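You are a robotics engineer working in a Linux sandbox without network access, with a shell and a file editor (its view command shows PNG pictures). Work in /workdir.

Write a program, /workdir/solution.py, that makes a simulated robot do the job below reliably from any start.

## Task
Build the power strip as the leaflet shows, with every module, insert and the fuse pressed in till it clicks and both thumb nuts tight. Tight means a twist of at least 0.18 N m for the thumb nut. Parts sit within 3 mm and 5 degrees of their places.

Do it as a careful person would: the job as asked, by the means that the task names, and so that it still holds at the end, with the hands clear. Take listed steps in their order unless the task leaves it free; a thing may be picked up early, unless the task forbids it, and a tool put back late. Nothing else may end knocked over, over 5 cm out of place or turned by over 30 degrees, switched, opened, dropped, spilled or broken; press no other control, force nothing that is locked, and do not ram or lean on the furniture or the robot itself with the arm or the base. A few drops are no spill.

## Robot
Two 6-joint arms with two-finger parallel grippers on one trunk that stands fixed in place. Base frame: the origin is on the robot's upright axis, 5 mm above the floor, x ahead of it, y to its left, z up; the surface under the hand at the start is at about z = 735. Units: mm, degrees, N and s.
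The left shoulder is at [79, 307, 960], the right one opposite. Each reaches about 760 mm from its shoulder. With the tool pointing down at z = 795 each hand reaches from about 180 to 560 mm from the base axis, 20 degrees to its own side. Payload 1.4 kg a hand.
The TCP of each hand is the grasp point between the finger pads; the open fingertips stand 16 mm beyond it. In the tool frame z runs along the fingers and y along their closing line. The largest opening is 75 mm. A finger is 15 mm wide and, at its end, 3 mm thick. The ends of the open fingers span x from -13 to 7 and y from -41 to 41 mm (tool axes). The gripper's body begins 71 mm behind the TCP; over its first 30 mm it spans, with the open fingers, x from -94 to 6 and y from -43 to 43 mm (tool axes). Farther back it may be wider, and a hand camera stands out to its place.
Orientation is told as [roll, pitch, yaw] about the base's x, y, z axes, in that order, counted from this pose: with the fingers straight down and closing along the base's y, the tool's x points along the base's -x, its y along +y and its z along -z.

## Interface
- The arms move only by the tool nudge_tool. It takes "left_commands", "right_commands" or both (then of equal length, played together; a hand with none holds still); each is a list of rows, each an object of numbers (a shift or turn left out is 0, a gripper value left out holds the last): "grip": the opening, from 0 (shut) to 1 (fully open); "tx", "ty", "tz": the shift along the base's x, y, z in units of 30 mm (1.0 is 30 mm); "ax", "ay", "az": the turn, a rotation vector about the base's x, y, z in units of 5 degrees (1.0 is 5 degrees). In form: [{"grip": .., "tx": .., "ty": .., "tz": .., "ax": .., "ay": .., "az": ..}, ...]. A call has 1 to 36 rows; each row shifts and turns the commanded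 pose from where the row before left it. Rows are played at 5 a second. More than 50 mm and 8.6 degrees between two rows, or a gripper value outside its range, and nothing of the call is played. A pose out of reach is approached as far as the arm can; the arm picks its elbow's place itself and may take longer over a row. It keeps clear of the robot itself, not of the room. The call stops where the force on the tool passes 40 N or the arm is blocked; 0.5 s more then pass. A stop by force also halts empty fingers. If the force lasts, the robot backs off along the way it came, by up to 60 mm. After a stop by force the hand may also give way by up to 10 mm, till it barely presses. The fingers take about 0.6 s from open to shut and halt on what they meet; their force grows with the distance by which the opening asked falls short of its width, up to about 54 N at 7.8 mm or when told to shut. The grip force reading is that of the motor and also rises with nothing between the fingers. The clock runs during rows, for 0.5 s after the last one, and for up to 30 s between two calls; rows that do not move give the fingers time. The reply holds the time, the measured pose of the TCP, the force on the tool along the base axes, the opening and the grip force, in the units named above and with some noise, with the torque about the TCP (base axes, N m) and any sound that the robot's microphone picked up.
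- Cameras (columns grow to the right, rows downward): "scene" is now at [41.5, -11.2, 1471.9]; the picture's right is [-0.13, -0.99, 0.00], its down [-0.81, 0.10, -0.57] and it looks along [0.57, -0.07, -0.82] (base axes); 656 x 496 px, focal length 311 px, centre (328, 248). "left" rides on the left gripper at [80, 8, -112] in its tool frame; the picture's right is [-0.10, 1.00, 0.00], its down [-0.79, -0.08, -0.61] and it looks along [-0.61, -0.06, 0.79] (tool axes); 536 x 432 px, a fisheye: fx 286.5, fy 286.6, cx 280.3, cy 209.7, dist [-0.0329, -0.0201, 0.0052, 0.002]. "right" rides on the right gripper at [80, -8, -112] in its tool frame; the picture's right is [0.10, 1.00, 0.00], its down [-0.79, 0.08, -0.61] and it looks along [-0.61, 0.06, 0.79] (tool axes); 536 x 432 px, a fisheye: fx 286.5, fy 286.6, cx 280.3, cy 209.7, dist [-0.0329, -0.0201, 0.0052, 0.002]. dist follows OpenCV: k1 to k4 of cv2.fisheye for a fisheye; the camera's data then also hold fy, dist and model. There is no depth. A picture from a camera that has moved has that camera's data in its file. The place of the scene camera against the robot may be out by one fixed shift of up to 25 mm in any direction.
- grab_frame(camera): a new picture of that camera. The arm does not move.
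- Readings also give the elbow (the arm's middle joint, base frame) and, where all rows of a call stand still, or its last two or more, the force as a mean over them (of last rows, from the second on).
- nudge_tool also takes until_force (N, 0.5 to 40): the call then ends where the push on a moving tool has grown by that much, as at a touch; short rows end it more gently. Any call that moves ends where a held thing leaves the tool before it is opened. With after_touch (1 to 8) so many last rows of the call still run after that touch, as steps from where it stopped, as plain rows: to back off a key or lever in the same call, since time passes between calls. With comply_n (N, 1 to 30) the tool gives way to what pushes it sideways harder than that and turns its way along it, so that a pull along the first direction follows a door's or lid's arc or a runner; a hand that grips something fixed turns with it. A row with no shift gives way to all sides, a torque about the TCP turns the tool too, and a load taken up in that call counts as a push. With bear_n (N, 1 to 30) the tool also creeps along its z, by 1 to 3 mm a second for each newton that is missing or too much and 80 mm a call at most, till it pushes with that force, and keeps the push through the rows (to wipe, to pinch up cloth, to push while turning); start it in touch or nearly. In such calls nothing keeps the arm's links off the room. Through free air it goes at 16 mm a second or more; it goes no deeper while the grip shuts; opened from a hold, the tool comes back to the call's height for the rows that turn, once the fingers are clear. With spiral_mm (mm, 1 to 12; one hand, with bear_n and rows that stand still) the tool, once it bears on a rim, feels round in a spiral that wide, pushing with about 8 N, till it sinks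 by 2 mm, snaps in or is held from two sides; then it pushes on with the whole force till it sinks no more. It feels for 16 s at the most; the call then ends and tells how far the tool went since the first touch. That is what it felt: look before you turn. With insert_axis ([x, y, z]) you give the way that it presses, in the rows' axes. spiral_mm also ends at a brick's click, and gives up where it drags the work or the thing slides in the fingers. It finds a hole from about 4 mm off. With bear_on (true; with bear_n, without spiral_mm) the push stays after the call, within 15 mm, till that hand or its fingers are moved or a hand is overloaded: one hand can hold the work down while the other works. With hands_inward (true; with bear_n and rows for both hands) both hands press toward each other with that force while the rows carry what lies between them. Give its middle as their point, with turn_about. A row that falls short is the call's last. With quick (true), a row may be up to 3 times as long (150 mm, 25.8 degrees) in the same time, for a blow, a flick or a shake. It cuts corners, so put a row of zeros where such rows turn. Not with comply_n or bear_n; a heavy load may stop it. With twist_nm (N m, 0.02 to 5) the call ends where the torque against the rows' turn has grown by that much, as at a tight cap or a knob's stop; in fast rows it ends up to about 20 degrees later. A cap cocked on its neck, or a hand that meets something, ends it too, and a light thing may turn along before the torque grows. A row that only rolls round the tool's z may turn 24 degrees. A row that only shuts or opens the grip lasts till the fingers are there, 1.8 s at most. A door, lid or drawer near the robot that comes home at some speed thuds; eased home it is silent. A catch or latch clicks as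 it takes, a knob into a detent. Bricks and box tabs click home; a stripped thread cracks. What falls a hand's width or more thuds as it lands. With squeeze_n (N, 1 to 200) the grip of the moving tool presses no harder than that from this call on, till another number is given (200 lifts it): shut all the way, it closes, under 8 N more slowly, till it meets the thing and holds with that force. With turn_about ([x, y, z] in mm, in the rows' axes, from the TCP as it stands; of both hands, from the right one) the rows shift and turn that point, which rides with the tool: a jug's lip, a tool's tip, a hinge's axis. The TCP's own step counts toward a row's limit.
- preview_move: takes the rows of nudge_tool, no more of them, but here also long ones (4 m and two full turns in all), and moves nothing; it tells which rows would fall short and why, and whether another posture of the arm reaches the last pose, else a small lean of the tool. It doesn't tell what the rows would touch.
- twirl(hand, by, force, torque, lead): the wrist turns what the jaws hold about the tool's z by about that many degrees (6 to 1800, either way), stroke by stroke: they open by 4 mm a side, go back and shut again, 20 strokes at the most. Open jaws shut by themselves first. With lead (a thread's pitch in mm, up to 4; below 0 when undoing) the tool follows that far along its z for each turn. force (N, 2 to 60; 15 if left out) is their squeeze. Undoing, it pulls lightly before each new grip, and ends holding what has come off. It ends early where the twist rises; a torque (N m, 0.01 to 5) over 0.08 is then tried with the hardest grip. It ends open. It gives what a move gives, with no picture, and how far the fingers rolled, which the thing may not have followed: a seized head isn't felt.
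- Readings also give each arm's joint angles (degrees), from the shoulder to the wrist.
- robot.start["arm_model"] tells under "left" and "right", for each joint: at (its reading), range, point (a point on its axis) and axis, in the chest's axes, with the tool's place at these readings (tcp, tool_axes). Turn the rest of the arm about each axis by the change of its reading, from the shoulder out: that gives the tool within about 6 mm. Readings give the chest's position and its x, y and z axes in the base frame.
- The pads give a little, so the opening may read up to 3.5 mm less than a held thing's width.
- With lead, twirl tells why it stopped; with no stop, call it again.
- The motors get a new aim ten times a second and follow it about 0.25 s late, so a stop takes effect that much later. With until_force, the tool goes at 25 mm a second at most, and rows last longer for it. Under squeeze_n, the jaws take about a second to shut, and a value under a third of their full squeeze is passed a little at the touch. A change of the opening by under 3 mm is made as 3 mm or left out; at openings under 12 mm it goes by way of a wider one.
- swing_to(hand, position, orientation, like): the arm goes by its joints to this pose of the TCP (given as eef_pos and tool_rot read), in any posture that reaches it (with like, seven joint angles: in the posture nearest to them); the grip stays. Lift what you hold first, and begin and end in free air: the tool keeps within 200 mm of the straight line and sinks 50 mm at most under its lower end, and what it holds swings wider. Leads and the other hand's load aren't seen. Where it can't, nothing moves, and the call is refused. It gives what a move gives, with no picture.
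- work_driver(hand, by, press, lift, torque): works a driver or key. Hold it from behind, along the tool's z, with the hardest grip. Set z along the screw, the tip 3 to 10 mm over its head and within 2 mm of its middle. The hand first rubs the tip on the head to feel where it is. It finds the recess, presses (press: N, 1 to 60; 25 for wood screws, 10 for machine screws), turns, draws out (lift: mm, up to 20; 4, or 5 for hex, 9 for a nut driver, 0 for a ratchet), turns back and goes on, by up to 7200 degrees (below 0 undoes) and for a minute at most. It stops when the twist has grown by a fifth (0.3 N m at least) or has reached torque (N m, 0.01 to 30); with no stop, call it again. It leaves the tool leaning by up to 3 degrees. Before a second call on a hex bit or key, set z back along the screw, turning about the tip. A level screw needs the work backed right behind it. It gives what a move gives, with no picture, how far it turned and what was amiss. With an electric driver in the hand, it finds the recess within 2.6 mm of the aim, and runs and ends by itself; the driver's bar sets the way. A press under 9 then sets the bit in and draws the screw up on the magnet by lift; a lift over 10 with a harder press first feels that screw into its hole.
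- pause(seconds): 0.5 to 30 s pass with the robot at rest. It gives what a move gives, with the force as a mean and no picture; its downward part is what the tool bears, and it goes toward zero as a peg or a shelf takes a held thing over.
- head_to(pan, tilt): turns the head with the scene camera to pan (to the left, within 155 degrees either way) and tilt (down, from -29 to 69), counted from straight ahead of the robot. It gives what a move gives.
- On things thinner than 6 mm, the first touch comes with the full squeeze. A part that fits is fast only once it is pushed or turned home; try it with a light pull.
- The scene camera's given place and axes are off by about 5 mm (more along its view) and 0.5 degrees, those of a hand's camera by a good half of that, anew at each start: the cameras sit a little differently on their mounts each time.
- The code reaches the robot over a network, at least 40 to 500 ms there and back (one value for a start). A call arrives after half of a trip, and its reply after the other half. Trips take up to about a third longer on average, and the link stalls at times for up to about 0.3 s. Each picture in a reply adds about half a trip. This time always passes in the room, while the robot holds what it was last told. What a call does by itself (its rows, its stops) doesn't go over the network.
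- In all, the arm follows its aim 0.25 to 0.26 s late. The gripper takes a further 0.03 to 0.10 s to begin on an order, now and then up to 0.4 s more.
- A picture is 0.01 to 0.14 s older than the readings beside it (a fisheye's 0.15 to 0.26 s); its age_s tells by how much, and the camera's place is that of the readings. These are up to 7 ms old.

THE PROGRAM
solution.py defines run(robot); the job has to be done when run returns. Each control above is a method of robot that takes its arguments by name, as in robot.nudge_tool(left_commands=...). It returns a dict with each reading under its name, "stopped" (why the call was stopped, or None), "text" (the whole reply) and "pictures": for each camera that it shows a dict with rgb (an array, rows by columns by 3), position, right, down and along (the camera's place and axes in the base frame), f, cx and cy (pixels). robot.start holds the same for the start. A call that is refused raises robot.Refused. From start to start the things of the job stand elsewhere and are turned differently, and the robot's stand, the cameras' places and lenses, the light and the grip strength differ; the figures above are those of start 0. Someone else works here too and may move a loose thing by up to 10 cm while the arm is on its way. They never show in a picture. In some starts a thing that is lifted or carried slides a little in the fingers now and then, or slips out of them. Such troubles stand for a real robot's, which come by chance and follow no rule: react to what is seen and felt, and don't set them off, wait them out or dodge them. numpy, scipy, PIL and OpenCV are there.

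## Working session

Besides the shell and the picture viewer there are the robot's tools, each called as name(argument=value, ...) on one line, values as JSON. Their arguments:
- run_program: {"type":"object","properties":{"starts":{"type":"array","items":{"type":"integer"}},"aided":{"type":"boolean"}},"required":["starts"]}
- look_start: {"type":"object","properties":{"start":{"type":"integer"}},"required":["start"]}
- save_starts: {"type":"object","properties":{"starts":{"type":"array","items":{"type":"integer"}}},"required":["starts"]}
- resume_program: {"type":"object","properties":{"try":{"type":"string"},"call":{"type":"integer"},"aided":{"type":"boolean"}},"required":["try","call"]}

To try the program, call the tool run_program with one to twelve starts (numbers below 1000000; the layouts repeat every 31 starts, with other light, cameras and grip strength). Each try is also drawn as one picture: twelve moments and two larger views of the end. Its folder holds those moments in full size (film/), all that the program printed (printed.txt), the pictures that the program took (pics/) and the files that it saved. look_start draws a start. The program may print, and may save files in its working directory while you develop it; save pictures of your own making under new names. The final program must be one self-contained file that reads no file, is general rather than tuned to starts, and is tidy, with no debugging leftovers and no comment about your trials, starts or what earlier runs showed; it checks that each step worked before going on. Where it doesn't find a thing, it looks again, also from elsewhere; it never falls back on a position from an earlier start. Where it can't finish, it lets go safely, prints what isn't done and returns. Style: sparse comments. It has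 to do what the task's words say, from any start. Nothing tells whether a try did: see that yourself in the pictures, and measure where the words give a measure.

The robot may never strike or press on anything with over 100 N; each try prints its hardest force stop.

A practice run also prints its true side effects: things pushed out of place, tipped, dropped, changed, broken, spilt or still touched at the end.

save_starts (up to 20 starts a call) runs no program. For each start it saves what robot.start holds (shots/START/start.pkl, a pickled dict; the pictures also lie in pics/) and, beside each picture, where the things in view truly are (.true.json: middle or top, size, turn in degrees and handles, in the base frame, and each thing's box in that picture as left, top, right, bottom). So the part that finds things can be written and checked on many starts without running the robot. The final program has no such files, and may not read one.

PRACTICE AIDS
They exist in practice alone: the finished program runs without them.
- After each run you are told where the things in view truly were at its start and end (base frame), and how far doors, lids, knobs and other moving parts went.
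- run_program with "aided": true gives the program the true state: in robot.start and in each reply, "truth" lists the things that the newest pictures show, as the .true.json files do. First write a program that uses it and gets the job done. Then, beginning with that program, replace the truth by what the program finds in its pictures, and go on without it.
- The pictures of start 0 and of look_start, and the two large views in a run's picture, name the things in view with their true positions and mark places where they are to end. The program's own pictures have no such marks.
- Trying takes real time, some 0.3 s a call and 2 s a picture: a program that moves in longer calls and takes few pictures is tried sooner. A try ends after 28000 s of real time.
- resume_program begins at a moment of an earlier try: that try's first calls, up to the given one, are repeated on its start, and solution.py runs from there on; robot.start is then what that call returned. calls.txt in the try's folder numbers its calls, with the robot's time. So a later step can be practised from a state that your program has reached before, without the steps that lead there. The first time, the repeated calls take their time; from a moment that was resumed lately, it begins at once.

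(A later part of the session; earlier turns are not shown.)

```bash
cd /workdir && cat src/d_vision.py src/e_arm.py src/f_belief.py
```

```text
# ---------------------------------------------------------------- vision

OPPONENT = np.array([[0.33, 0.34, 0.33], [0.6, -0.6, 0.0], [0.3, 0.3, -0.6]], np.float32)


def sample(image, uv):
    flat = np.nan_to_num(uv.reshape(-1, 2), nan=-9).astype(np.float32)
    padded = np.resize(flat, (len(flat) // 1024 + 1, 1024, 2))
    out = cv2.remap(image, padded, None, cv2.INTER_LINEAR, borderMode=cv2.BORDER_REPLICATE)
    return out.reshape((-1,) + image.shape[2:])[:len(flat)].reshape(uv.shape[:-1] + image.shape[2:])


class View:
    """A picture with its lens, the camera's pose and the bodies known to stand in the way."""

    def __init__(self, picture, arm=None):
        self.rgb = np.asarray(picture["rgb"], np.float32)
        self.focal = np.array([picture["f"], picture.get("fy", picture["f"])])
        self.centre = np.array([picture["cx"], picture["cy"]]) - 0.5
        self.dist = picture.get("dist")
        self.arm, self.screens = arm, []
        self.pose = self.given = self.given_pose(picture)
        self.tones = cv2.GaussianBlur(self.rgb @ OPPONENT.T, (0, 0), 0.7)

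    @staticmethod
    def given_pose(picture):
        pose = shift(picture["position"])
        pose[:3, :3] = Rotation.from_matrix(np.c_[picture["right"], picture["down"], picture["along"]]).as_matrix()
        return pose

    @property
    def eye(self):
        return self.pose[:3, 3]

    def bend(self, theta):
        return 1 + np.polyval(np.r_[self.dist[::-1], 0], theta * theta)

    def project(self, points):
        p = apply(inv(self.pose), points)
        if self.dist is None:
            return p[..., :2] / np.maximum(p[..., 2:], 1) * self.focal + self.centre
        r = np.hypot(p[..., 0], p[..., 1]) + 1e-9
        theta = np.minimum(np.arctan2(r, p[..., 2]), 1.5)
        return p[..., :2] * (theta * self.bend(theta) / r)[..., None] * self.focal + self.centre

    def rays(self, uv):
        p = (np.asarray(uv, float) - self.centre) / self.focal
        r = norm(p, axis=-1, keepdims=True) + 1e-9
        theta = np.arctan(r)
        for _ in range(0 if self.dist is None else 6):
            theta = r / self.bend(theta)
        return np.concatenate([p / r * np.sin(theta), np.cos(theta)], -1) @ self.pose[:3, :3].T

    def on_plane(self, uv, z):
        rays = self.rays(uv)
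        return self.eye + rays * (z - self.eye[2]) / np.minimum(rays[..., 2:], -1e-3)

    def shows(self, uv, border=5):
        inside = ((uv > border) & (uv < np.array(self.rgb.shape[1::-1]) - 1 - border)).all(-1)
        if self.dist is not None:
            inside &= norm((uv - self.centre) / self.focal, axis=-1) < 0.99 - border / self.focal[0]
        return inside


class Outline:
    """The edges of a body that a view should show, with the step of colour expected across each."""

    def __init__(self, view, body, others=(), pitch=3.0):
        lo, hi = body.bounds()
        nearest = np.clip(apply(inv(body.pose), view.eye), lo, hi)
        distance = norm(apply(body.pose, nearest) - view.eye) + 15
        points, tangents = body.edges(view.eye, pitch * distance / view.focal[0])
        uv, across = self.lay(view, body.pose, points, tangents)
        keep = view.shows(uv)
        points, tangents, uv, across = points[keep], tangents[keep], uv[keep], across[keep]
        reach = norm(apply(body.pose, points) - view.eye, axis=1)
        steps = np.array([0, -0.4, 0.4, -2.0, 2.0, -5.0, 5.0])
        rays = view.rays(uv + steps[:, None, None] * across).reshape(-1, 3)
        depth, normal, paint, owner = (a.reshape((7, len(uv)) + a.shape[1:])
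                                       for a in cast([body, *others, *view.screens], view.eye, rays))
        depth = np.minimum(depth, 1e4)
        tone = PAINT_RGB[paint] * (0.8 + 0.2 * normal[..., 2:]) @ OPPONENT.T

        def differ(i, j):
            return (paint[i] != paint[j]) | ((normal[i] * normal[j]).sum(1) < 0.7)

        step, wide = tone[2] - tone[1], tone[4] - tone[3]
        strong = np.minimum(norm(wide, axis=1), norm(step, axis=1)) > 0.165 * (tone[1] + tone[2])[:, 0]
        shaded = (paint[1] == paint[2]) & (paint[1] != METAL) & (np.abs(normal[1, :, 2] - normal[2, :, 2]) > 0.7)
        cliff = np.abs(depth[1] - depth[2]) > 0.08 * reach
        keep = (depth[0] > reach - 0.6) & (differ(1, 2) | cliff) & ~((paint == FINGER) & (owner > 0)).any(0)
        keep &= norm(tone[3] - tone[1], axis=1) + norm(tone[4] - tone[2], axis=1) < 0.7 * norm(step, axis=1) + 8
        keep &= strong | ~(differ(1, 3) | differ(2, 4))
        self.points, self.tangents = points[keep], tangents[keep]
        self.expected = (unit(step) * (strong | shaded)[:, None])[keep]
        self.faintest = np.where(strong, 2.0, 1.0)[keep]
        self.weight = np.where(strong, 1.0, 0.45)[keep]
        self.paints = paint[1:3].T[keep]

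    @staticmethod
    def lay(view, pose, points, tangents):
        uv = view.project(apply(pose, points))
        along = unit(view.project(apply(pose, points + 0.2 * tangents)) - uv)
        return uv, along[..., ::-1] * [1, -1]

    def profile(self, view, uv, across, steps):
        """Edge strength (about 1 is the faintest that counts) at so many pixels beside each point."""
        spots = uv[:, None] + steps[:, None] * across[:, None]
        along, d = across[:, None, ::-1] * [1.2, -1.2], 0.7 * across[:, None]
        before, after = (sum(sample(view.tones, spots + k * along + s * d) for k in (-1, 0, 1)) / 3 for s in (-1, 1))
        strength = norm(after - before, axis=-1)
        agreement = ((after - before) * self.expected[:, None]).sum(-1)
        known = self.expected.any(1)[:, None]
        strength = np.where(known, np.clip(2 * agreement, 0, strength), strength)
        level = (after + before)[..., 0].mean(1, keepdims=True) / 2
        return strength / ((1.2 + 0.008 * level) * self.faintest[:, None])

    def match(self, view, pose, radius):
        """For each point: its place and normal in the picture, how far off the edge is, and how clear."""
        uv, across = self.lay(view, pose, self.points, self.tangents)
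        steps = np.arange(-radius - 0.5, radius + 0.51, 0.5)
        s = self.profile(view, uv, across, steps)
        a, b, c = s[:, :-2], s[:, 1:-1], s[:, 2:]
        merit = np.where((b >= a) & (b > c), b / (b + 3), 0) * np.exp(-0.6 * (steps[1:-1] / radius) ** 2)
        i, j = np.arange(len(uv)), merit.argmax(1)
        a, b, c = a[i, j], b[i, j], c[i, j]
        gap = steps[j + 1] + 0.25 * (a - c) / np.minimum(a - 2 * b + c, -1e-6)
        clear = np.where(merit[i, j] > 0, np.clip(b - 0.6, 0, 1.2) / 1.2, 0)
        return uv, across, np.where(clear > 0, gap, 0), clear


@dataclass
class Fit:
    pose: np.ndarray
    expected: float = 0.0       # how many edge points should show
    count: float = 0.0          # how many were found
    info: np.ndarray = None     # inverse covariance of a step of the pose, from the picture alone
    good: bool = False

    @property
    def share(self):
        return self.count / max(self.expected, 12)

    @property
    def merit(self):
        return self.count - 0.7 * (self.expected - self.count)


def stiffness(sigmas, axes=None):
    """Inverse covariance of a step, from deviations along and about the given axes."""
    B = np.kron(np.eye(2), np.eye(3) if axes is None else axes[:3, :3])
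    return B @ np.diag(1 / np.square(np.asarray(sigmas, float))) @ B.T


def refine(view, body, prior, others=(), radii=(5, 3, 2), anchor=None):
    """Moves a body until its edges lie on those of the picture; the prior ties it to the anchor pose."""
    pose, anchor = body.pose, body.pose if anchor is None else anchor
    fit = Fit(pose)
    for radius in radii:
        outline = Outline(view, body.at(pose), others)
        if len(outline.points) < 6:
            return Fit(pose)
        trust = min(1.0, 30 / outline.weight.sum())
        for _ in range(2):
            uv, across, gap, clear = outline.match(view, pose, radius)
            goal = uv + across * gap[:, None]
            for tolerance in (0.5 * radius, 0.3 * radius, 0.2 * radius):
                world = apply(pose, outline.points)
                here = view.project(world)
                miss = ((goal - here) * across).sum(1)
                pull = np.stack([((view.project(world + 0.1 * e) - here) * across).sum(1) * 10 for e in np.eye(3)], 1)
                J = np.c_[pull, np.radians(np.cross(world - pose[:3, 3], pull))]
                w = trust * outline.weight * clear / (1 + (miss / tolerance) ** 2) ** 2
                info = J.T @ (J * w[:, None])
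                pose = moved(pose, np.linalg.solve(info + prior, J.T @ (w * miss) + prior @ offset(pose, anchor)))
        fit = Fit(pose, outline.weight.sum(), outline.weight @ (clear * (np.abs(miss) < 0.9)), info)
    return fit


def sweep(view, body, span, others=(), heights=(0,), turns=(0,), grain=2.2):
    """Slides a body over a square of places, in steps of so many pixels; gives the best pose and its score."""
    outline = Outline(view, body, others, pitch=4.0)
    if len(outline.points) < 8:
        return body.pose, 0.0
    pick = np.linspace(0, len(outline.points) - 1, min(len(outline.points), 120)).astype(int)
    expected, weight, known = outline.expected[pick], outline.weight[pick], outline.expected[pick].any(1)
    middle = np.median(apply(body.pose, outline.points[pick]), axis=0)
    step = max(grain * norm(middle - view.eye) / view.focal[0], span / 14)
    line = np.arange(-int(span / step), int(span / step) + 1) * step
    shifts = np.array([(x, y, z) for x in line for y in line for z in heights], np.float32)
    reach = 0.8 * step * view.focal[0] / norm(middle - view.eye)
    best = body.pose, 0.0
    for a in turns:
        pose = moved(body.pose, np.array([0, 0, 0, 0, 0, a]), middle)
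        _, across = outline.lay(view, pose, outline.points[pick], outline.tangents[pick])
        uv = view.project(apply(pose, outline.points[pick]) + shifts[:, None])
        before, after = sample(view.tones, uv - reach * across), sample(view.tones, uv + reach * across)
        strength = norm(after - before, axis=-1)
        strength = np.where(known, np.clip(2 * ((after - before) * expected).sum(-1), 0, strength), strength)
        strength /= (3 + 0.012 * (after + before)[..., 0]) * outline.faintest[pick] ** 1.6
        score = (strength ** 2 / (1 + strength ** 2) * view.shows(uv, 3)) @ weight / weight.sum()
        if score.max() > best[1]:
            best = shift(shifts[score.argmax()]) @ pose, score.max()
    return best


def locate(view, body, spread, others):
    """The best fit of a body whose pose is known with this covariance."""
    outline = Outline(view, body, others)
    if outline.weight.sum() < 8:
        return Fit(body.pose)
    middle = np.median(apply(body.pose, outline.points), axis=0)
    lever = carried(np.eye(6), body.pose[:3, 3], middle)
    doubt = np.sqrt(np.diag(lever @ spread @ lever.T))
    pixels = doubt[:3].max() * view.focal[0] / norm(middle - view.eye)

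    def from_(start, radii):
        return refine(view, body.at(start), np.linalg.inv(spread), others, radii, body.pose)

    fits = [from_(body.pose, (5, 3, 2) if pixels > 1.2 else (3, 2))]
    if pixels > 2.5 and fits[0].share < 0.9:
        heights, turns = (np.array([0, -1.5, 1.5])[:1 + 2 * (d > small)] * d for d, small in ((doubt[2], 4), (doubt[5], 1)))
        fits.append(from_(sweep(view, body, 3 * doubt[:3].max(), others, heights, turns)[0], (7, 5, 3, 2)))
        for hop in np.random.default_rng(0).multivariate_normal(np.zeros(6), spread, 2 + 4 * (pixels > 6)):
            best = max(fits, key=lambda fit: fit.merit)
            fits.append(from_(moved(best.pose, hop * min(3 / pixels, 0.7)), (7, 4, 3, 2)))
    return max(fits, key=lambda fit: fit.merit)


# ---------------------------------------------------------------- arms

LINKS = [((0, 0, 0), 2), ((20, 0, 0), 1), ((0, 0, 264), 1), ((-60, 0, 245), 1), ((0, 0, 74), 0), ((0, 0, 0), 2)]
TCP = np.array([44, 0, 166.4])
LOWEST, HIGHEST = np.array([-125, -75, 22, -88, -87, -117]), np.array([125, 110, 174, 88, 87, 117])
SPRING = np.radians([80, 80, 80, 10, 10, 10])   # N m per degree between a joint and its aim
MASSES = [(1.5, (0, 0, 130)), (1.0, (-50, 0, 120)), (0.45, (0, 0, 55)), (0.35, (0, 0, 5)), (0.6, (5, 0, 70))]
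DOWN = np.diag([-1.0, 1, -1, 1])
OPEN = 75.0


def shoulder(side):
    return np.array([60.0, 300 * side, 960])


def frames(side, q):
    """The frames of the base, the six links and the tool."""
    chain = [shift(shoulder(side))]
    for (link, axis), a in zip(LINKS, np.transpose(q)):
        chain.append(chain[-1] @ shift(link) @ turn(axis, a))
    return chain + [chain[-1] @ shift(TCP)]


def room_of(q):
    """By how many degrees joint angles keep off the joints' ends."""
    return np.minimum(q - LOWEST, HIGHEST - q).min(-1)


def inverse(side, T):
    """Joint angles for one tool pose or many."""
    R = T[..., :3, :3]
    w = T[..., :3, 3] - R @ TCP - shoulder(side)
    swing = np.arctan2(w[..., 1], w[..., 0])
    c, s = np.cos(swing)[..., None], np.sin(swing)[..., None]
    out, left = c * R[..., 0, :] + s * R[..., 1, :], c * R[..., 1, :] - s * R[..., 0, :]
    pitch = np.arctan2(out[..., 2], R[..., 2, 2]) % (2 * np.pi)
    r, z = np.hypot(w[..., 0], w[..., 1]) - 20 - 74 * np.sin(pitch), w[..., 2] - 74 * np.cos(pitch)
    upper, fore = 264, np.hypot(60, 245)
    cosine = (r * r + z * z - upper ** 2 - fore ** 2) / (2 * upper * fore)
    bend = np.arccos(np.clip(cosine, -1, 1))
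    lift = np.arctan2(r, z) - np.arctan2(fore * np.sin(bend), upper + fore * np.cos(bend))
    elbow = bend + np.arctan2(60, 245)
    return np.degrees(np.stack([swing, lift, elbow, pitch - lift - elbow, np.arcsin(np.clip(-left[..., 2], -1, 1)),
                                np.arctan2(left[..., 0], left[..., 1])], -1))


def jacobian(side, q, point):
    """The step of a point, given in the tool frame, for one degree of each joint."""
    chain = frames(side, q)
    point = chain[-1][..., :3, :] @ np.r_[point, 1]
    columns = [(np.radians(np.cross(frame[..., :3, axis], point - frame[..., :3, 3])), frame[..., :3, axis])
               for frame, (_, axis) in zip(chain[1:], LINKS)]
    return np.stack([np.concatenate(column, -1) for column in columns], -1)


def strain(side, q, point, force, torque=(0, 0, 0)):
    """How far the joints' aims have to lie beyond q to exert a force and a torque at a point of the tool."""
    return np.r_[np.degrees(force) / 1000, torque] @ jacobian(side, q, point) / SPRING


def weight(side, q):
    """The torque of gravity on each joint."""
    chain = frames(side, q)[1:]
    spots = [(mass, frame[..., :3, :] @ np.r_[spot, 1]) for (mass, spot), frame in zip(MASSES, chain[1:])]
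    levers = [sum(mass * (spot - frame[..., :3, 3]) for mass, spot in spots[max(i - 1, 0):]) for i, frame in enumerate(chain)]
    return np.stack([np.cross(lever, frame[..., :3, axis])[..., 2] for lever, frame, (_, axis) in zip(levers, chain, LINKS)], -1) / 102


def drag(side, q):
    """The degrees by which friction keeps each joint behind its aim."""
    return np.array([0.27, 0.2, 0.2, 0.37, 0.42, 0.43]) + np.repeat([0.075, 0.3], 3) * np.abs(weight(side, q))


def line(A, B, stride):
    """Poses from A (left out) to B, about so many millimetres apart."""
    step = offset(A, B)
    n = int(np.ceil(max(norm(step[:3]), 4 * norm(step[3:]), 1e-3) / stride))
    return [moved(A, step * (i + 1) / n) for i in range(n)]


class Trouble(Exception):
    """Something has failed that another attempt may put right."""


class Arm:
    """Moves one arm in terms of its own readings, making up for the friction in its joints."""

    def __init__(self, robot, name):
        self.robot, self.name, self.side = robot, name, 1 if name == "left" else -1
        self.read(robot.start)
        self.aim = self.q

    def read(self, reply):
        pose = shift(reply[self.name + "_eef_pos"])
        pose[:3, :3] = Rotation.from_euler("xyz", reply[self.name + "_tool_rot"], degrees=True).as_matrix()
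        self.reply, self.pose = reply, pose @ DOWN
        self.q, self.gap = inverse(self.side, self.pose), reply[self.name + "_finger_gap"]
        self.heard = str(reply.get("heard") or "")

    def play(self, aims=(), gap=None, rest=0, **options):
        """Sends the joints' aims, one to a row."""
        rows = []
        for aim in np.clip(np.reshape(aims, (-1, 6)), LOWEST, HIGHEST):
            for n in itertools.count(1):
                poses = frames(self.side, np.linspace(self.aim, aim, n + 1))[-1]
                poses[:, :3, 3] = poses[:, :3, 3].round(1)   # the robot takes shifts in tenths of a millimetre
                steps = np.array([offset(a, b) for a, b in zip(poses, poses[1:])])
                if norm(steps[:, :3], axis=1).max() < 48 and norm(steps[:, 3:], axis=1).max() < 8.4:
                    break
            rows += [dict(zip(("tx", "ty", "tz", "ax", "ay", "az"), map(float, step / [30, 30, 30, 5, 5, 5])))
                     for step in steps]
            self.aim = aim
        rows += [{} for _ in range(rest)]
        if gap is not None:
            rows[0]["grip"] = float(np.clip(gap / OPEN, 0, 1))
        for first in range(0, len(rows), 36):
            self.read(self.robot.nudge_tool(**{self.name + "_commands": rows[first:first + 36]}, **options))
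            complaint = self.reply["stopped"] or [self.reply[key] for key in self.reply if "out of reach" in key]
            if complaint:
                self.reset_aim()
                raise Trouble(f"the {self.name} arm stopped short: {complaint}")

    def reset_aim(self):
        """After a stop the robot's aim is unknown; a swing to where the hand is makes it known again."""
        pose = {"position": self.reply[self.name + "_eef_pos"], "orientation": self.reply[self.name + "_tool_rot"]}
        self.aim = self.q
        with contextlib.suppress(self.robot.Refused):
            self.read(self.robot.swing_to(hand=self.name, **pose))

    def follow(self, path, **options):
        """Goes along joint angles, of which the first are the present ones, with each aim ahead by its joint's drag."""
        self.play(path[1:] + drag(self.side, path[1:]) * np.tanh(25 * len(path) * np.diff(path, axis=0)), **options)

    def sink(self, depth):
        aim = frames(self.side, self.aim)[-1]
        self.play([inverse(self.side, pose) for pose in line(aim, raised(aim, -depth), 3)])

    def relax(self):
        self.play(np.linspace(self.aim, self.q, 4)[1:])


# ---------------------------------------------------------------- what is known, as one Kalman filter

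# What sets an arm's true joint angles apart from its readings, each with its usual value and deviation.
FLAWS = {
    "zeros": (0, [2, 0.5, 0.5, 3.5, 2.2, 2]),
    "base": ([0, 0, 0, 0, -0.7, 0], [4, 3, 3.5, 0.3, 0.25, 0.5]),
    "cap": (8.6, [0.6]),    # the most by which the base's flaw shows in a joint
    "flex": ([0.04, 0.035, 0.03, 0.32, 0.45, 0.45], [0.02, 0.015, 0.015, 0.1, 0.12, 0.15]),     # degrees per N m
    "play": ([0.17, 0.09, 0.09, 0.08, 0.12, 0.04], [0.03] * 6),
    "drift": (0, [0.3, 0.3, 0.3, 0.06, 0.06, 0.06]),
    "mount": (0, [2.5, 2.5, 2.5, 0.3, 0.3, 0.3]),
}
OFFSETTING = np.zeros((6, 6))   # the base's flaw tends to make up for the zeros
OFFSETTING[[0, 2, 1, 5, 5], [3, 3, 4, 4, 0]] = 3.6, -1, 1.3, 0.3, -1


@dataclass(eq=False)
class Part:
    kind: str
    local: np.ndarray = None    # pose on its carrier
    carrier: object = None      # an arm, another part, or None for the table
    slots: slice = None


class Belief:
    """Estimates the arms' flaws, the cameras' mounts, the table's height, the kit's scale and the parts' poses."""

    def __init__(self, start, arms):
        self.x, self.P, self.parts = np.zeros(0), np.zeros((0, 0)), []
        self.slots = {"table": self.add([10], 738), "scale": self.add([0.05], 1), "scene": self.add([14] * 3 + [0.5] * 3)}
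        self.mounts, self.postures = {}, {arm: arm.q for arm in arms}
        for arm in arms:
            self.mounts[arm] = inv(arm.pose) @ View.given_pose(start["pictures"][arm.name])
            self.slots[arm] = {name: self.add(sigmas, usual) for name, (usual, sigmas) in FLAWS.items()}

    def add(self, sigmas, values=0):
        first = len(self.x)
        self.x = np.r_[self.x, np.zeros(len(sigmas)) + values]
        self.P = block_diag(self.P, np.diag(np.square(sigmas)))
        return slice(first, len(self.x))

    @property
    def table(self):
        return self.x[self.slots["table"]][0]

    @property
    def scale(self):
        return self.x[self.slots["scale"]][0]

    def error(self, arm, q, ahead=0):
        """How far the true joint angles lie from readings, with the aims so far ahead; and the terms that make it up."""
        zeros, base, cap, flex, play = (self.x[slots] for slots in list(self.slots[arm].values())[:5])
        load = weight(arm.side, q) - SPRING * ahead
        slack = np.tanh(load / 0.15)
        J = jacobian(arm.side, q, np.zeros(3))
        J[..., :3, :] += np.radians(np.cross(J[..., 3:, :], (shoulder(arm.side) - frames(arm.side, q)[-1][..., :3, 3])[..., None], axis=-2))
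        gain = np.linalg.inv(J)
        bend = gain @ (base + OFFSETTING @ zeros)
        share = np.minimum(1, cap / np.abs(bend).max(-1, keepdims=True))
        return zeros + share * bend + flex * load + play * slack, (gain, bend, share, load, slack)

    def tool(self, arm, q=None, ahead=0):
        """A tool's true pose and its derivatives by the state: now, or at other readings."""
        q, ahead = (arm.q, arm.aim - arm.q) if q is None else (q, ahead)
        error, (gain, bend, share, load, slack) = self.error(arm, q, ahead)
        j = np.abs(bend).argmax()
        capped = (share < 1) * bend[:, None] / bend[j]
        gain = share * (gain - capped * gain[j])
        slots, J, joints = self.slots[arm], np.zeros((6, len(self.x))), jacobian(arm.side, q + error, np.zeros(3))
        for name, slope in zip(FLAWS, (np.eye(6) + gain @ OFFSETTING, gain, capped * np.sign(bend[j]), np.diag(load), np.diag(slack))):
            J[:, slots[name]] = joints @ slope
        J[:, slots["drift"]] = np.eye(6)
        return moved(frames(arm.side, q + error)[-1], self.x[slots["drift"]]), J

    def joints(self, arm, goal, ahead=0):
        """The readings at which the tool truly has this pose."""
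        return self.readings(arm, inverse(arm.side, moved(goal, -self.x[self.slots[arm]["drift"]])), ahead)

    def readings(self, arm, true, ahead=0, rounds=6):
        q = true
        for _ in range(rounds):
            q = true - self.error(arm, np.clip(q, LOWEST, HIGHEST), ahead)[0]
        return q

    def camera(self, view):
        if view.arm is None:
            J = np.zeros((6, len(self.x)))
            J[:, self.slots["scene"]] = np.eye(6)
            return moved(view.given, self.x[self.slots["scene"]]), J
        (tool, J), slots = self.tool(view.arm), self.slots[view.arm]["mount"]
        pose = tool @ moved(self.mounts[view.arm], self.x[slots])
        J = carried(J, tool[:3, 3], pose[:3, 3])
        J[:, slots] = np.kron(np.eye(2), tool[:3, :3])
        return pose, J

    def base(self, carrier):
        """A carrier's pose, its derivatives, and along which axes places on it grow with the kit's scale."""
        if isinstance(carrier, Arm):
            return *self.tool(carrier), np.zeros(3)
        if carrier is not None:
            return *self.place(carrier), np.ones(3)
        J = np.zeros((6, len(self.x)))
        J[2, self.slots["table"]] = 1
        return shift(0, 0, self.table), J, UP

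    def place(self, part):
        base, J, grows = self.base(part.carrier)
        reach = part.local[:3, 3] * grows
        pose = base @ shift(reach * (self.scale - 1)) @ part.local
        J = carried(J, base[:3, 3], pose[:3, 3])
        J[:3, self.slots["scale"]] += (base[:3, :3] @ reach)[:, None]
        if part.slots:
            J[:, part.slots] = np.kron(np.eye(2), base[:3, :3])
        return pose, J

    def pose(self, part):
        return self.place(part)[0]

    def body(self, part):
        solids = finger_solids(part.carrier.gap) if part.kind == "fingers" else SHAPES[part.kind]
        return Body(solids, self.pose(part), 1.0 if part.kind in UNSCALED else self.scale)

    def bodies(self, *without):
        return [self.body(part) for part in self.parts if part not in without]

    def put(self, part, carrier, pose, sigmas):
        """Starts a part's estimate afresh at a pose in the room; the doubts are along the carrier's axes."""
        if part.slots is None:
            part.slots = self.add(sigmas)
        if part not in self.parts:
            self.parts.append(part)
        base, _, grows = self.base(carrier)
        part.carrier, part.local = carrier, inv(base) @ pose
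        part.local[:3, 3] /= 1 + grows * (self.scale - 1)
        self.P[part.slots], self.P[:, part.slots] = 0, 0
        self.loosen(part, sigmas)

    def loosen(self, part, sigmas):
        self.P[part.slots, part.slots] += np.diag(np.square(sigmas))

    def age(self, arm):
        """What the arm's model leaves unexplained changes as the arm moves on, most of all when it is stretched."""
        slots, kept = self.slots[arm]["drift"], np.exp(-np.sqrt(np.abs(arm.q - self.postures[arm]).max() / 60))
        gain, bend = self.error(arm, arm.q)[1][:2]
        stretch = np.clip((np.abs(bend) + 5 * norm(gain[:, :3], axis=1)).max() / FLAWS["cap"][0] - 0.8, 0, 1)
        self.x[slots] *= kept
        self.P[slots] *= kept
        self.P[:, slots] *= kept
        self.P[slots, slots] += np.diag(FLAWS["drift"][1] + stretch * np.array([5, 5, 1.5, 0, 0, 0.4])) ** 2 * (1 - kept ** 2)
        self.postures[arm] = arm.q

    def orient(self, view):
        """Brings a view's pose up to date and gives its derivatives."""
        view.pose, J = self.camera(view)
        view.screens = [self.body(Part("fingers", np.eye(4), view.arm))] if view.arm else []
        return J

    def expect(self, view, part):
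        """A part's body and the derivatives of where it seems to be in a view."""
        Jc, (pose, J) = self.orient(view), self.place(part)
        H = J - carried(Jc, view.eye, pose[:3, 3])
        if part.kind == "fingers":
            view.screens = []
        if part.kind not in UNSCALED:
            H[:3, self.slots["scale"]] -= (pose[:3, 3] - view.eye)[:, None] / self.scale
        return self.body(part), H

    def measure(self, view, part, least):
        """Fits a part where it is expected and, if this share of its edges is there, learns from the fit."""
        body, H = self.expect(view, part)
        S = H @ self.P @ H.T + np.diag([0.05] * 3 + [0.02] * 3) ** 2
        riders = [each for each in self.parts if each.carrier is part]
        body.riders = [self.body(each) for each in riders]
        fit = locate(view, body, S, self.bodies(part, *riders))
        step = offset(body.pose, fit.pose)
        fit.good = fit.share >= least and step @ np.linalg.solve(S, step) < 40
        if fit.good:
            link = self.P @ H.T
            self.x += link @ np.linalg.solve(S, step)
            self.P -= link @ np.linalg.solve(np.eye(6) + fit.info @ S, fit.info) @ link.T
            self.P = (self.P + self.P.T) / 2
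            for each in self.parts:
                each.local, self.x[each.slots] = moved(each.local, self.x[each.slots]), 0
        return fit

    def anchor(self, view, channel, least=0.72):
        """Learns from the channel; while it doesn't fit, doubts its place and the arm's flaws more and more."""
        fit, before = self.measure(view, channel, least), self.P.copy()
        for doubt in (1, 4):
            if not fit.good and fit.expected > 150:
                for name, factor in (("zeros", 0.1), ("base", 0.25), ("drift", 6 * doubt)):
                    slots = self.slots[view.arm][name]
                    self.P[slots, slots] += np.diag(FLAWS[name][1]) ** 2 * factor ** 2
                self.loosen(channel, doubt * np.array([2, 2, 0, 0, 0, 0.7]))
                fit = self.measure(view, channel, least)
        if not fit.good:
            self.P = before
        return fit.good
```

```bash
cd /workdir && cat src/g_find.py src/h_plan.py src/i_rig.py
```

```text
# ---------------------------------------------------------------- finding things

# Ranges of hue, saturation and brightness, with the table as white of brightness 1.
ANY_HUE = (-999, 999)
DARK = (ANY_HUE, (-1, 0.4), (-1, 0.56))
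LOOKS = {
    "channel": DARK, "fuse module": DARK, "nut": DARK, "charger": (ANY_HUE, (-1, 0.3), (0.36, 0.76)),
    "white module": (ANY_HUE, (-1, 0.2), (1.09, 9)), "red module": ((-35, 20), (0.45, 2), (0.25, 9)),
    "data module": ((10, 75), (0.12, 0.55), (0.5, 9)), "end block": ((85, 180), (0.22, 2), (0.15, 9)),
    "blue insert": ((190, 250), (0.38, 2), (0.3, 9)), "yellow insert": ((30, 70), (0.55, 2), (0.45, 9)),
    "fuse": ((0, 40), (0.5, 2), (0.5, 9)),
}
CELL = 2.5
GRID = np.stack(np.meshgrid(np.arange(120, 900, CELL), np.arange(-750, 750, CELL), 0, indexing="ij"), -1)[:, :, 0]


def blur(image, sigma):
    return cv2.GaussianBlur(np.asarray(image, np.float32), (0, 0), sigma)


class Search:
    """Looks in one view for things that are not yet known."""

    def __init__(self, belief, view):
        self.belief, self.view = belief, view
        belief.orient(view)
        self.pixels = np.stack(np.meshgrid(*(np.arange(n) for n in view.rgb.shape[1::-1])), -1)
        spots, grey = view.on_plane(self.pixels, belief.table), view.tones[..., 0]
        usable = view.shows(self.pixels, 2) & ~self.covered(view.screens, 9)
        near = usable & (norm(spots[..., :2] - [430, 0], axis=-1) < (700 if view.arm else 260))
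        near = near if near.any() else usable
        low, high = np.percentile(grey[near], (50, 80))
        tint = blur(view.rgb, 0.7) / np.median(view.rgb[near & (grey >= low) & (grey <= high)], axis=0)
        self.rough = blur(np.hypot(*np.gradient(np.log(grey + 10))), 0.8)
        calm = self.rough < 2 * np.percentile(self.rough[near], 30)
        plain = (usable & calm & (np.ptp(tint, axis=-1) < 0.12) & (np.abs(tint[..., 1] - 0.95) < 0.33))[..., None]
        spread = 30 if view.arm else 12
        self.tint = tint * (blur(plain, spread)[..., None] + 0.01) / (blur(tint * plain, spread) + 0.01)
        self.hsv = cv2.cvtColor(self.tint.astype(np.float32), cv2.COLOR_RGB2HSV)
        self.usable, self.plain = usable, plain[..., 0]

    def covered(self, bodies, swell=3):
        """The pixels that show these bodies."""
        coarse = self.pixels[::2, ::2] + 0.5
        owner = cast(bodies, self.view.eye, self.view.rays(coarse).reshape(-1, 3))[3].reshape(coarse.shape[:2])
        mask = cv2.resize((owner >= 0).astype(np.uint8), self.pixels.shape[1::-1], interpolation=cv2.INTER_NEAREST)
        return cv2.dilate(mask, np.ones((swell, swell), np.uint8)) > 0

    def flat(self, image, height):
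        """An image laid onto the grid, so high above the table."""
        uv = self.view.project(GRID + (self.belief.table + height) * UP)
        return sample(np.asarray(image, np.float32), uv) * self.view.shows(uv, 1)

    def likeness(self, kind):
        """For each pixel, from 0 to 1, how well it suits a kind of part."""
        if kind == "cover":
            return np.clip(self.rough / np.median(self.rough[self.plain]) / 3 - 0.5, 0, 1) * (self.hsv[..., 1] < 0.2)
        low, high = np.array(LOOKS[kind], np.float32).T
        hsv = self.hsv.copy()
        hsv[..., 0] = (hsv[..., 0] + 60) % 360 - 60
        return np.clip(np.minimum(hsv - low, high - hsv) / [10, 0.08, 0.06] + 0.5, 0, 1).prod(-1)

    def leads(self, kind, most=5):
        """Likely places (x, y, yaw, score) for a kind of part, the best first."""
        self.belief.orient(self.view)
        length, width, height = extent(kind) * self.belief.scale
        long = length > 100
        image = self.flat(self.likeness(kind) * self.usable * ~self.covered(self.belief.bodies()), min(height, width) / 2 - 12 * long)
        if long:
            u, v = np.mgrid[-90:91, -90:91] * CELL
            yaws, responses = np.arange(0, 180, 3), []
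            for c, s in zip(np.cos(np.radians(yaws)), np.sin(np.radians(yaws))):
                outside = np.maximum(np.abs(c * u + s * v) - length / 2, np.abs(c * v - s * u) - width / 2 - 3)
                core, ring = (outside < 0) & (outside > -20), (outside > 4) & (outside < 16)
                responses.append(cv2.filter2D(image, -1, core / core.sum() - ring / ring.sum()))
            response, yaw = np.max(responses, 0), yaws[np.argmax(responses, 0)]
        else:
            radius = (length * width * height) ** (1 / 3) / 2 / CELL
            response = blur(image, 0.7 * radius) - blur(image, 1.4 * radius)
            yaw = 0 * response
        peaks = (response == ndimage.maximum_filter(response, int(width / CELL) + 4)) & (response > 0.07)
        found = np.c_[GRID[peaks][:, :2], yaw[peaks], response[peaks]]
        return found[np.argsort(-found[:, 3])[:most]]

    def best_fit(self, kind, poses, span, variants=(np.eye(4),)):
        """Tries a part at all these poses, each slid by up to span; gives the fit that explains most edges."""
        view, others = self.view, self.belief.bodies()
        body = Body(SHAPES[kind], None, 1.0 if kind in UNSCALED else self.belief.scale)
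        prior = stiffness([8, 8, 0.5, 0.3, 0.3, 15] if view.arm else [15, 15, 4, 0.2, 0.2, 5])
        swept = sorted((sweep(view, body.at(pose), span, others) for pose in poses), key=lambda found: -found[1])

        def best(starts, radii):
            fits = [refine(view, body.at(pose), prior, others, radii) for pose in starts]
            return max(fits, key=lambda fit: fit.merit)

        pose = best([pose for pose, _ in swept[:4]], (5, 3, 2)).pose
        middle = shift(apply(pose, np.mean(body.bounds(), axis=0)))
        return best([middle @ variant @ inv(middle) @ pose for variant in variants], (4, 2))

    def identify(self, kind, lead, ways):
        """The pose of a part that lies near a lead in one of these ways, if it is there."""
        long = extent(kind)[0] > 100
        poses = []
        for rest in ways:
            upright = abs(rest[2, 2]) > 0.9
            yaws = (-2, 0, 2) if long else (0,) if kind in ROUND and upright else range(0, 360 if kind == "fuse" else 180, 12)
            poses += [shift(*lead[:2], self.belief.table) @ turn(2, lead[2] + yaw) @ rest for yaw in yaws]
        fit = self.best_fit(kind, poses, 22 if long else 5 + extent(kind)[1] / 4, turn(2, range(0, 360, 180 if long else 90)))
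        fit.colour = self.colouring(kind, fit.pose)
        return fit

    def colouring(self, kind, pose):
        """How much more a part's colour shows inside its outline than just around it."""
        body = Body(SHAPES[kind][:1 if kind == "fuse" else None], pose, self.belief.scale)
        free, like = self.usable & ~self.covered(self.belief.bodies()), self.likeness(kind)
        inside = self.covered([body], 1)
        away = ndimage.distance_transform_edt(~inside)
        inner, outer = like[inside & free], like[(away > 2) & (away < 7) & free]
        return inner.sum() / (len(inner) + 1) - outer.sum() / (len(outer) + 1)

    def leaflet(self, channel):
        """The pose of the leaflet, which stands somewhere behind the channel."""
        yaw = wrap(bearing(channel[:3, 0]) + 90, 180) - 90
        poses = [shift(channel[:3, 3]) @ turn(2, yaw) @ shift(x, y, 0) @ turn(2, skew) @ turn(0, LEAFLET_LEAN)
                 for x in (-120, 0, 120) for y in (100, 220) for skew in range(-20, 21, 4)]
        return self.best_fit("leaflet", poses, 65)


# ---------------------------------------------------------------- planning of grasps and regrasps

HOVER = 45.0        # height from which a hand looks and comes straight down
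SPARE = 16.0        # by how much the open fingers are wider than what they take
BITE = 4.5          # how far the fingertips reach past the point that they hold
MOST_FORCE = 32.0
GRIP_HEIGHT = {"end block": 22, "blue insert": 21, "yellow insert": 21, "fuse": 26.5, "nut": 9.5, "cover": 10}


def grasps(kind, scale):
    """Tool poses in the part's frame, with the width between the fingers and a cost for holding it badly."""
    size, height = extent(kind) * scale, GRIP_HEIGHT.get(kind, 26) * scale
    axes = [(np.eye(4), size[1], 0), (turn(2, 90), size[0], 0.5), (turn(0, 90), size[2], 2)]
    holds = [((0, 0, height), (0, 0, 16 - BITE), 0), ((0, 0, height), (3, 0, 16 - BITE), 0.5)]
    if kind == "cover":
        holds = [((x, 0, height), holds[0][1], abs(x) / 25) for x in (0, -25, 25, -50, 50, -75, 75)]
    elif size[1] > 30:
        holds.append(((0, 0, height - 4), (0, 0, 22), 2))
    found = [(shift(spot) @ frame @ turn(2, flip) @ turn(1, tilt) @ DOWN @ shift(-np.array(pad)), width, cost + extra)
             for frame, width, cost in axes[:1 if kind in (*ROUND, "cover") else 3] for spot, pad, extra in holds
             for flip in (0, 180) for tilt in range(-180, 180, 6)]
    return [np.array(column) for column in zip(*found)]


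def hand_points():
    """Points on the hand's skin for shut fingers; for each, which way it moves as they open."""
    points = []
    for z in (16, 13, 9, 5, 0, -5, -11, -18, -26, -34, -42, -50, -63):
        back, thick = np.interp(z, (-50, -33, 16), (-94, -54, -6)), np.interp(z, (-50, -9, 16), (30, 7, 2.5))
        for side in (-1, 1):
            points += [(x, side * (thick + SPARE / 2), z, side) for x in np.linspace(back, 7, 3 + int((7 - back) / 25))]
            points += [(x, side * y, z, side) for x in (back, 7) for y in (0, thick / 2 + SPARE / 4)]
    points += [(x, y, -63, 0) for x in (-94, -60, -26, 7) for y in (-40, -13, 13, 40)]
    points += [(x, y, z, 0) for x, z in ((86, -106), (99, -120), (86, -134), (45, -118)) for y in (-20, 20)]
    points += [(-44 + r * np.cos(a), r * np.sin(a), z, 0) for r, z in ((45, -90), (32, -125), (50, -166), (45, -210))
               for a in np.arange(8) * np.pi / 4]
    return np.array(points)


HAND = hand_points()


class Relief:
    """The heights of all that stands on the table, swollen by several margins."""
    CORNER, CELLS, CELL, MARGINS = np.array([-100, -900]), (550, 900), 2.0, (1, 4, 8, 14)

    def __init__(self, table, lumps):
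        """Each lump is a set of points whose hull reaches down to the table."""
        self.table, heights = table, np.full(self.CELLS, table - 99, np.float32)
        beam = np.array([(x, y, 890) for x in (-100, 146) for y in (-900, 900)])
        bases = [shoulder(side) + 60 * turn(2, np.arange(0, 360, 30))[:, :3, 0] + 90 * UP for side in (-1, 1)]
        for lump in sorted([beam, *bases, *lumps], key=lambda points: points[:, 2].max()):
            hull = cv2.convexHull(((lump[:, :2] - self.CORNER) / self.CELL * 16)[:, ::-1].astype(np.int32))
            cv2.fillConvexPoly(heights, hull, float(lump[:, 2].max()), shift=4)
        discs = [cv2.getStructuringElement(cv2.MORPH_ELLIPSE, (int(m / self.CELL) * 2 + 1,) * 2) for m in self.MARGINS]
        self.maps = np.stack([cv2.dilate(heights, disc) + m for disc, m in zip(discs, self.MARGINS)], -1)
        self.room = cv2.distanceTransform((heights < table).astype(np.uint8), cv2.DIST_L2, 5) * self.CELL

    def cell(self, points):
        index = np.clip(np.round((points[..., :2] - self.CORNER) / self.CELL).astype(int), 0, np.array(self.CELLS) - 1)
        return index[..., 0], index[..., 1]

    def clearance(self, tools, points):
        """How high a set of points that rides with the tool stays over everything, at each tool pose."""
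        points = points @ tools[:, :3, :3].transpose(0, 2, 1) + tools[:, None, :3, 3]
        return (points[..., 2] - np.maximum(self.maps[self.cell(points)][..., -1], self.table + self.MARGINS[-1])).min(1)

    def crowding(self, tools, widths):
        """A cost for how near the hand comes to things at each tool pose; infinite where it would touch."""
        points = HAND[:, :3] @ tools[:, :3, :3].transpose(0, 2, 1) + tools[:, None, :3, 3]
        points += (np.reshape(widths, (-1, 1)) / 2 * HAND[:, 3])[..., None] * tools[:, None, :3, 1]
        broken, tip = (points[..., 2:] < self.maps[self.cell(points)]).sum(-1), HAND[:, 2] > -30
        over = points[..., 2] - self.table
        cost = np.array([0, 0.05, 0.3, 1.2, np.inf])[broken[:, tip].max(1)]
        cost += np.array([0, 0.7, 3, np.inf, np.inf])[broken[:, ~tip].max(1)]
        return cost + pinch(over[:, tip].min(1), 1.2, 3) / 3 + pinch(over[:, ~tip].min(1), 5, 15)


def pinch(room, least, ample):
    """A cost that grows as some room shrinks from ample to the least that will do."""
    return np.where(room < least, np.inf, 3 * np.clip((ample - room) / (ample - least), 0, 1) ** 2)


@dataclass
class Move:
    arm: Arm
    grasp: np.ndarray    # the tool's pose in the part's frame
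    width: float
    target: np.ndarray   # where the part goes
    final: bool
    cost: float


class Planner:
    def __init__(self, belief, arms, relief):
        self.belief, self.arms, self.relief = belief, arms, relief

    def effort(self, arm, tools, widths, force=0.0):
        """A cost for working at each tool pose, coming from above and pressing down; infinite where it can't be."""
        q, above = (inverse(arm.side, raised(tools, height)) for height in (0, HOVER))
        lean = np.degrees(np.arccos(np.clip(-tools[:, 2, 2], -1, 1)))
        cost = (lean / 45) ** 2 + (q[:, 4] / 70) ** 2 + (q[:, 5] / 200) ** 2 + pinch(q[:, 2], 0, 70)
        cost += pinch(room_of(q), 1, 12) / 2 + pinch(room_of(above), -1, 4) / 3
        for i in np.array_split(np.flatnonzero(cost < np.inf), 1 + len(cost) // 2000):
            cost[i] += self.relief.crowding(tools[i], np.broadcast_to(widths, len(cost))[i])
            i = i[cost[i] < np.inf]
            read = self.belief.readings(arm, q[i], rounds=2)
            cost[i] += pinch(room_of(read), 2.5, 12) / 2 + pinch(room_of(read + above[i] - q[i]), -2, 4) / 3
            if force:
                cost[i] += pinch(room_of(read + strain(arm.side, q[i], 12 * UP, -force * UP)), -1, 4)
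        return cost

    def chart(self, poses, holds, widths, force=0.0):
        """The effort for each pose of a part, each arm and each grasp."""
        costs = np.full((len(poses), len(self.arms), len(holds)), np.inf, np.float32)
        ups = np.array(poses)[:, 2, :3]
        i, j = np.nonzero((np.abs(ups @ holds[:, :3, 1].T) < 0.12) & (ups @ holds[:, :3, 2].T < -0.42))
        for k, arm in enumerate(self.arms):
            costs[i, k, j] = self.effort(arm, np.array(poses)[i] @ holds[j], widths[j], force)
        return costs

    def first_move(self, part, goal, force, spots, banned=()):
        """The first of the moves that best take a part to its goal, by way of free spots if need be."""
        kind, scale, pose = part.kind, self.belief.scale, self.belief.pose(part)
        holds, widths, flaws = grasps(kind, scale)
        spins = twins(kind) if kind in ROUND else np.eye(4)[None]
        picks, targets = self.chart(pose @ spins, holds, widths), goal @ twins(kind)
        for arm, tool in banned:
            alike = np.einsum("ijab,ab->ij", (pose @ spins[:, None] @ holds)[..., :3, :3], tool[:3, :3]) > 2.985
            picks[:, self.arms.index(arm)][alike] += 8
        places = self.chart(targets, holds, widths, force)
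        to_go = np.zeros(len(targets))
        toll = flaws + 5
        if (picks.min(0) + places.min(0) + toll).min() > 11:
            lying = rests(kind, scale)
            lean = angle(pose[2, :3], UP)
            ways = [rest for rest in lying if lean > 135 or min(angle(rest[2, :3], up) for up in (UP, pose[2, :3])) < 20]
            yaws = turn(2, np.arange(0, 360, 15))
            stages = np.array([shift(*spot, self.belief.table) @ yaws @ rest for rest in ways for spot in spots]).reshape(-1, 4, 4)
            staged = self.chart(stages, holds, widths)
            risk = pinch(self.relief.room[self.relief.cell(stages[:, :3, 3])], 0, 70) + (kind == "fuse") * stages[:, 2, 2] * 4
            targets, places = np.r_[targets, stages], np.r_[places, staged]
            to_go = np.r_[to_go, np.full(len(stages), np.inf)]
            for _ in range(4):
                left = (staged + toll + (places + to_go[:, None, None]).min(0)).min((1, 2)).reshape(-1, len(yaws))
                free = (kind in ROUND) & (np.abs(stages[::len(yaws), 2, 2:3]) > 0.9)
                to_go[len(to_go) - len(stages):] = np.where(free, left.min(1, keepdims=True), left).ravel() + risk
        onward = places + to_go[:, None, None]
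        total = picks + toll + onward.min(0)
        spin, arm, hold = np.unravel_index(total.argmin(), total.shape)
        target = onward[:, arm, hold].argmin()
        if total.min() < np.inf:
            return Move(self.arms[arm], spins[spin] @ holds[hold], widths[hold], targets[target] @ inv(spins[spin]),
                        to_go[target] == 0, total.min())


# ---------------------------------------------------------------- moving and looking

RUN_UP = np.array([0.3, 0.5, 0.6, 0.7, 0.45, 0.45])    # degrees that each joint has to slide to arrive exactly


class Rig:
    """Moves the hands and what they hold to true poses, and keeps the belief up to date."""

    def __init__(self, robot):
        self.robot, self.arms = robot, [Arm(robot, name) for name in ("left", "right")]
        self.belief, self.channel = Belief(robot.start, self.arms), Part("channel")
        self.clutter, self.tabletop, self.parked = [], None, set()

    def tool(self, arm):
        return self.belief.tool(arm)[0]

    def load(self, arm):
        return next((part for part in self.belief.parts if part.carrier is arm), None)

    def relief(self, *without):
        lumps = list(self.clutter)
        for part in self.belief.parts:
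            body = self.belief.body(part)
            if part.kind == "leaflet":
                lumps += [apply(body.pose, [(x, y + up, z) for x in (-215, 215) for up, z in ((0, 5), (40, -40))])
                          for y in range(0, 320, 15)]
            elif part not in without and part.carrier not in self.arms:
                lumps += [apply(body.pose, solid.corners * body.scale) for solid in body.solids]
        return Relief(self.belief.table, lumps)

    def bulk(self, arm):
        """Points on a hand and its load, in the tool frame."""
        points, load = HAND[:, :3] + np.outer(HAND[:, 3], [0, OPEN / 2, 0]), self.load(arm)
        if load:
            lattice = [np.linspace(lo, hi, 2 + int((hi - lo) / 25)) for lo, hi in zip(*self.belief.body(load).bounds())]
            points = np.r_[points, apply(load.local, list(itertools.product(*lattice)))]
        return points

    def park(self, arm):
        if arm not in self.parked:
            self.cross(arm, inverse(arm.side, shift(250, 480 * arm.side, 980) @ turn(2, 40 * arm.side) @ DOWN))
            self.parked.add(arm)

    def travel(self, arm, tool, **options):
        self.park(self.arms[arm is self.arms[0]])
        self.parked.discard(arm)
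        self.cross(arm, self.belief.joints(arm, tool), **options)

    def cross(self, arm, goal, **options):
        """Swings all joints to a goal, lifting the arm at the shoulder as far as it takes to clear everything."""
        goal = np.clip(goal, LOWEST, HIGHEST)
        relief, bulk, t, ways = self.relief(), self.bulk(arm), np.linspace(0, 1, 60)[:, None], []
        for lift, fold in itertools.product((0, 5, 10, 16, 24, 34), (0, 0.8)):
            path = arm.q + (goal - arm.q) * (1 - np.cos(np.pi * t)) / 2 + np.sin(np.pi * t) * lift * np.array([0, -1, fold, 0, 0, 0])
            path = np.clip(path, LOWEST, HIGHEST)
            tools = frames(arm.side, path + self.belief.error(arm, path)[0])[-1]
            room = relief.clearance(tools, bulk)
            wanted = np.minimum(*(room[end] - 4 + 0.3 * norm(tools[:, :3, 3] - tools[end, :3, 3], axis=1) for end in (0, -1)))
            ways.append((np.maximum(np.minimum(wanted, 30) - room, 0).max() + 0.2 * lift + fold, path))
        path = min(ways, key=lambda way: way[0])[1]
        rows = 2 + int(np.abs(np.diff(path, axis=0) / [5, 5, 5, 7, 7, 7]).sum(0).max())
        arm.follow(path[np.linspace(0, len(path) - 1, rows + 1).round().astype(int)], **options)

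    def glide(self, arm, tool, stride=8, **options):
        """Goes straight to a true tool pose."""
        here = self.tool(arm)
        arm.follow(np.array([self.belief.joints(arm, pose) for pose in (here, *line(here, tool, stride))]), **options)

    def settle(self, arm, tool, tolerances, frame=np.eye(4), tries=5, bias=0):
        """Comes down onto a pose with a short run-up, again till a frame on the tool is within these tolerances.

        Gives the bias of the aims that it has learnt."""
        goal = self.belief.joints(arm, tool)
        down = goal - self.belief.joints(arm, raised(tool, 3))
        run, lag = down + np.copysign(RUN_UP, down), np.copysign(drag(arm.side, goal), down)
        for n in range(tries):
            if (np.abs(offset(self.tool(arm) @ frame, tool @ frame)) < tolerances).all():
                break
            arm.play(goal + bias + [-run - lag, -run - lag, lag - run, lag - run / 2, lag])
            bias = bias + (goal - self.belief.joints(arm, self.tool(arm))) * (0.35 if np.any(bias) else 0.8)
        return bias

    def bear(self, arm, tool, point, force, torque=0.0, rows=2, **options):
        """Holds a true tool pose while it pushes at a point of the tool, and twists about the vertical."""
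        ahead = strain(arm.side, inverse(arm.side, tool), point, force, torque * UP)
        ahead += np.clip(3 * ahead, *np.outer([-1, 1], drag(arm.side, arm.q)))
        arm.play(np.linspace(arm.aim, self.belief.joints(arm, tool, ahead) + ahead, rows + 1)[1:], **options)

    def picture(self, arm=None):
        camera = arm.name if arm else "scene"
        view = View(self.robot.grab_frame(camera=camera)["pictures"][camera], arm)
        if arm:
            self.belief.age(arm)
        return view

    def look(self, arm, *parts):
        """Takes a picture and learns from the channel and these parts; gives those that are where they should be."""
        view = self.picture(arm)
        self.belief.anchor(view, self.channel)
        return [part for part in parts if self.belief.measure(view, part, 0.6).good]

    def viewpoint(self, arm, points, distance, tried=()):
        """A tool pose with a steep view of some points, unlike those already tried."""
        tools = np.array([turn(2, yaw) @ turn(1, tilt) @ turn(0, roll) @ DOWN for yaw in range(-180, 180, 15)
                          for tilt in range(-60, 41, 10) for roll in (-20, 0, 20)])
        eye, sight = self.belief.mounts[arm][:3, 3], unit([-0.3, 0, 1])
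        middle = np.mean(points, axis=0)
        tools = shift(middle) @ tools @ shift(-eye - distance * sight)
        q, rays = inverse(arm.side, tools), (points - middle) @ tools[:, :3, :3] + distance * sight
        hidden = (np.abs(rays[..., :2] / rays[..., 2:] + [0.28, 0]) > [0.3, 0.75]).any(-1).mean(1)
        cost = 8 * (1 + tools[:, 2, :3] @ sight) + 3 * hidden + (np.abs(q - arm.q).max(1) + np.abs(q[:, 4:]).sum(1)) / 300
        cost += pinch(np.minimum(room_of(q), room_of(self.belief.readings(arm, q))), 1, 6)
        cost += pinch(q[:, 2], 0, 90) + pinch(self.relief().clearance(tools, self.bulk(arm)), 5, 30)
        for other in tried:
            cost += 2 * np.exp(np.einsum("iab,ab->i", tools[:, :3, :3], other[:3, :3]) - 3) ** 3
        if cost.min() == np.inf:
            raise Trouble(f"the {arm.name} hand can't look at {np.round(middle)}")
        return tools[cost.argmin()]

    def calibrate(self, arm):
        """Learns an arm's flaws by looking at the whole channel, then at its nearer half, from several sides."""
        tried, found = [], 0
        while found < 7:
            if len(tried) > found + 5:
                raise Trouble(f"the {arm.name} hand doesn't see the channel")
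            channel = self.belief.pose(self.channel)
            along = np.linspace(-190 if found < 3 else 0, 190, 7) * np.sign(channel[1, 0]) * arm.side
            tried.append(self.viewpoint(arm, apply(channel, np.outer(along, [1, 0, 0])), 330 - 15 * found, tried))
            self.travel(arm, tried[-1], gap=OPEN - 8 * found, rest=2)
            view = self.picture(arm)
            self.belief.measure(view, Part("fingers", np.eye(4), arm), 0.7)
            found += self.belief.anchor(view, self.channel, 0.84)
```

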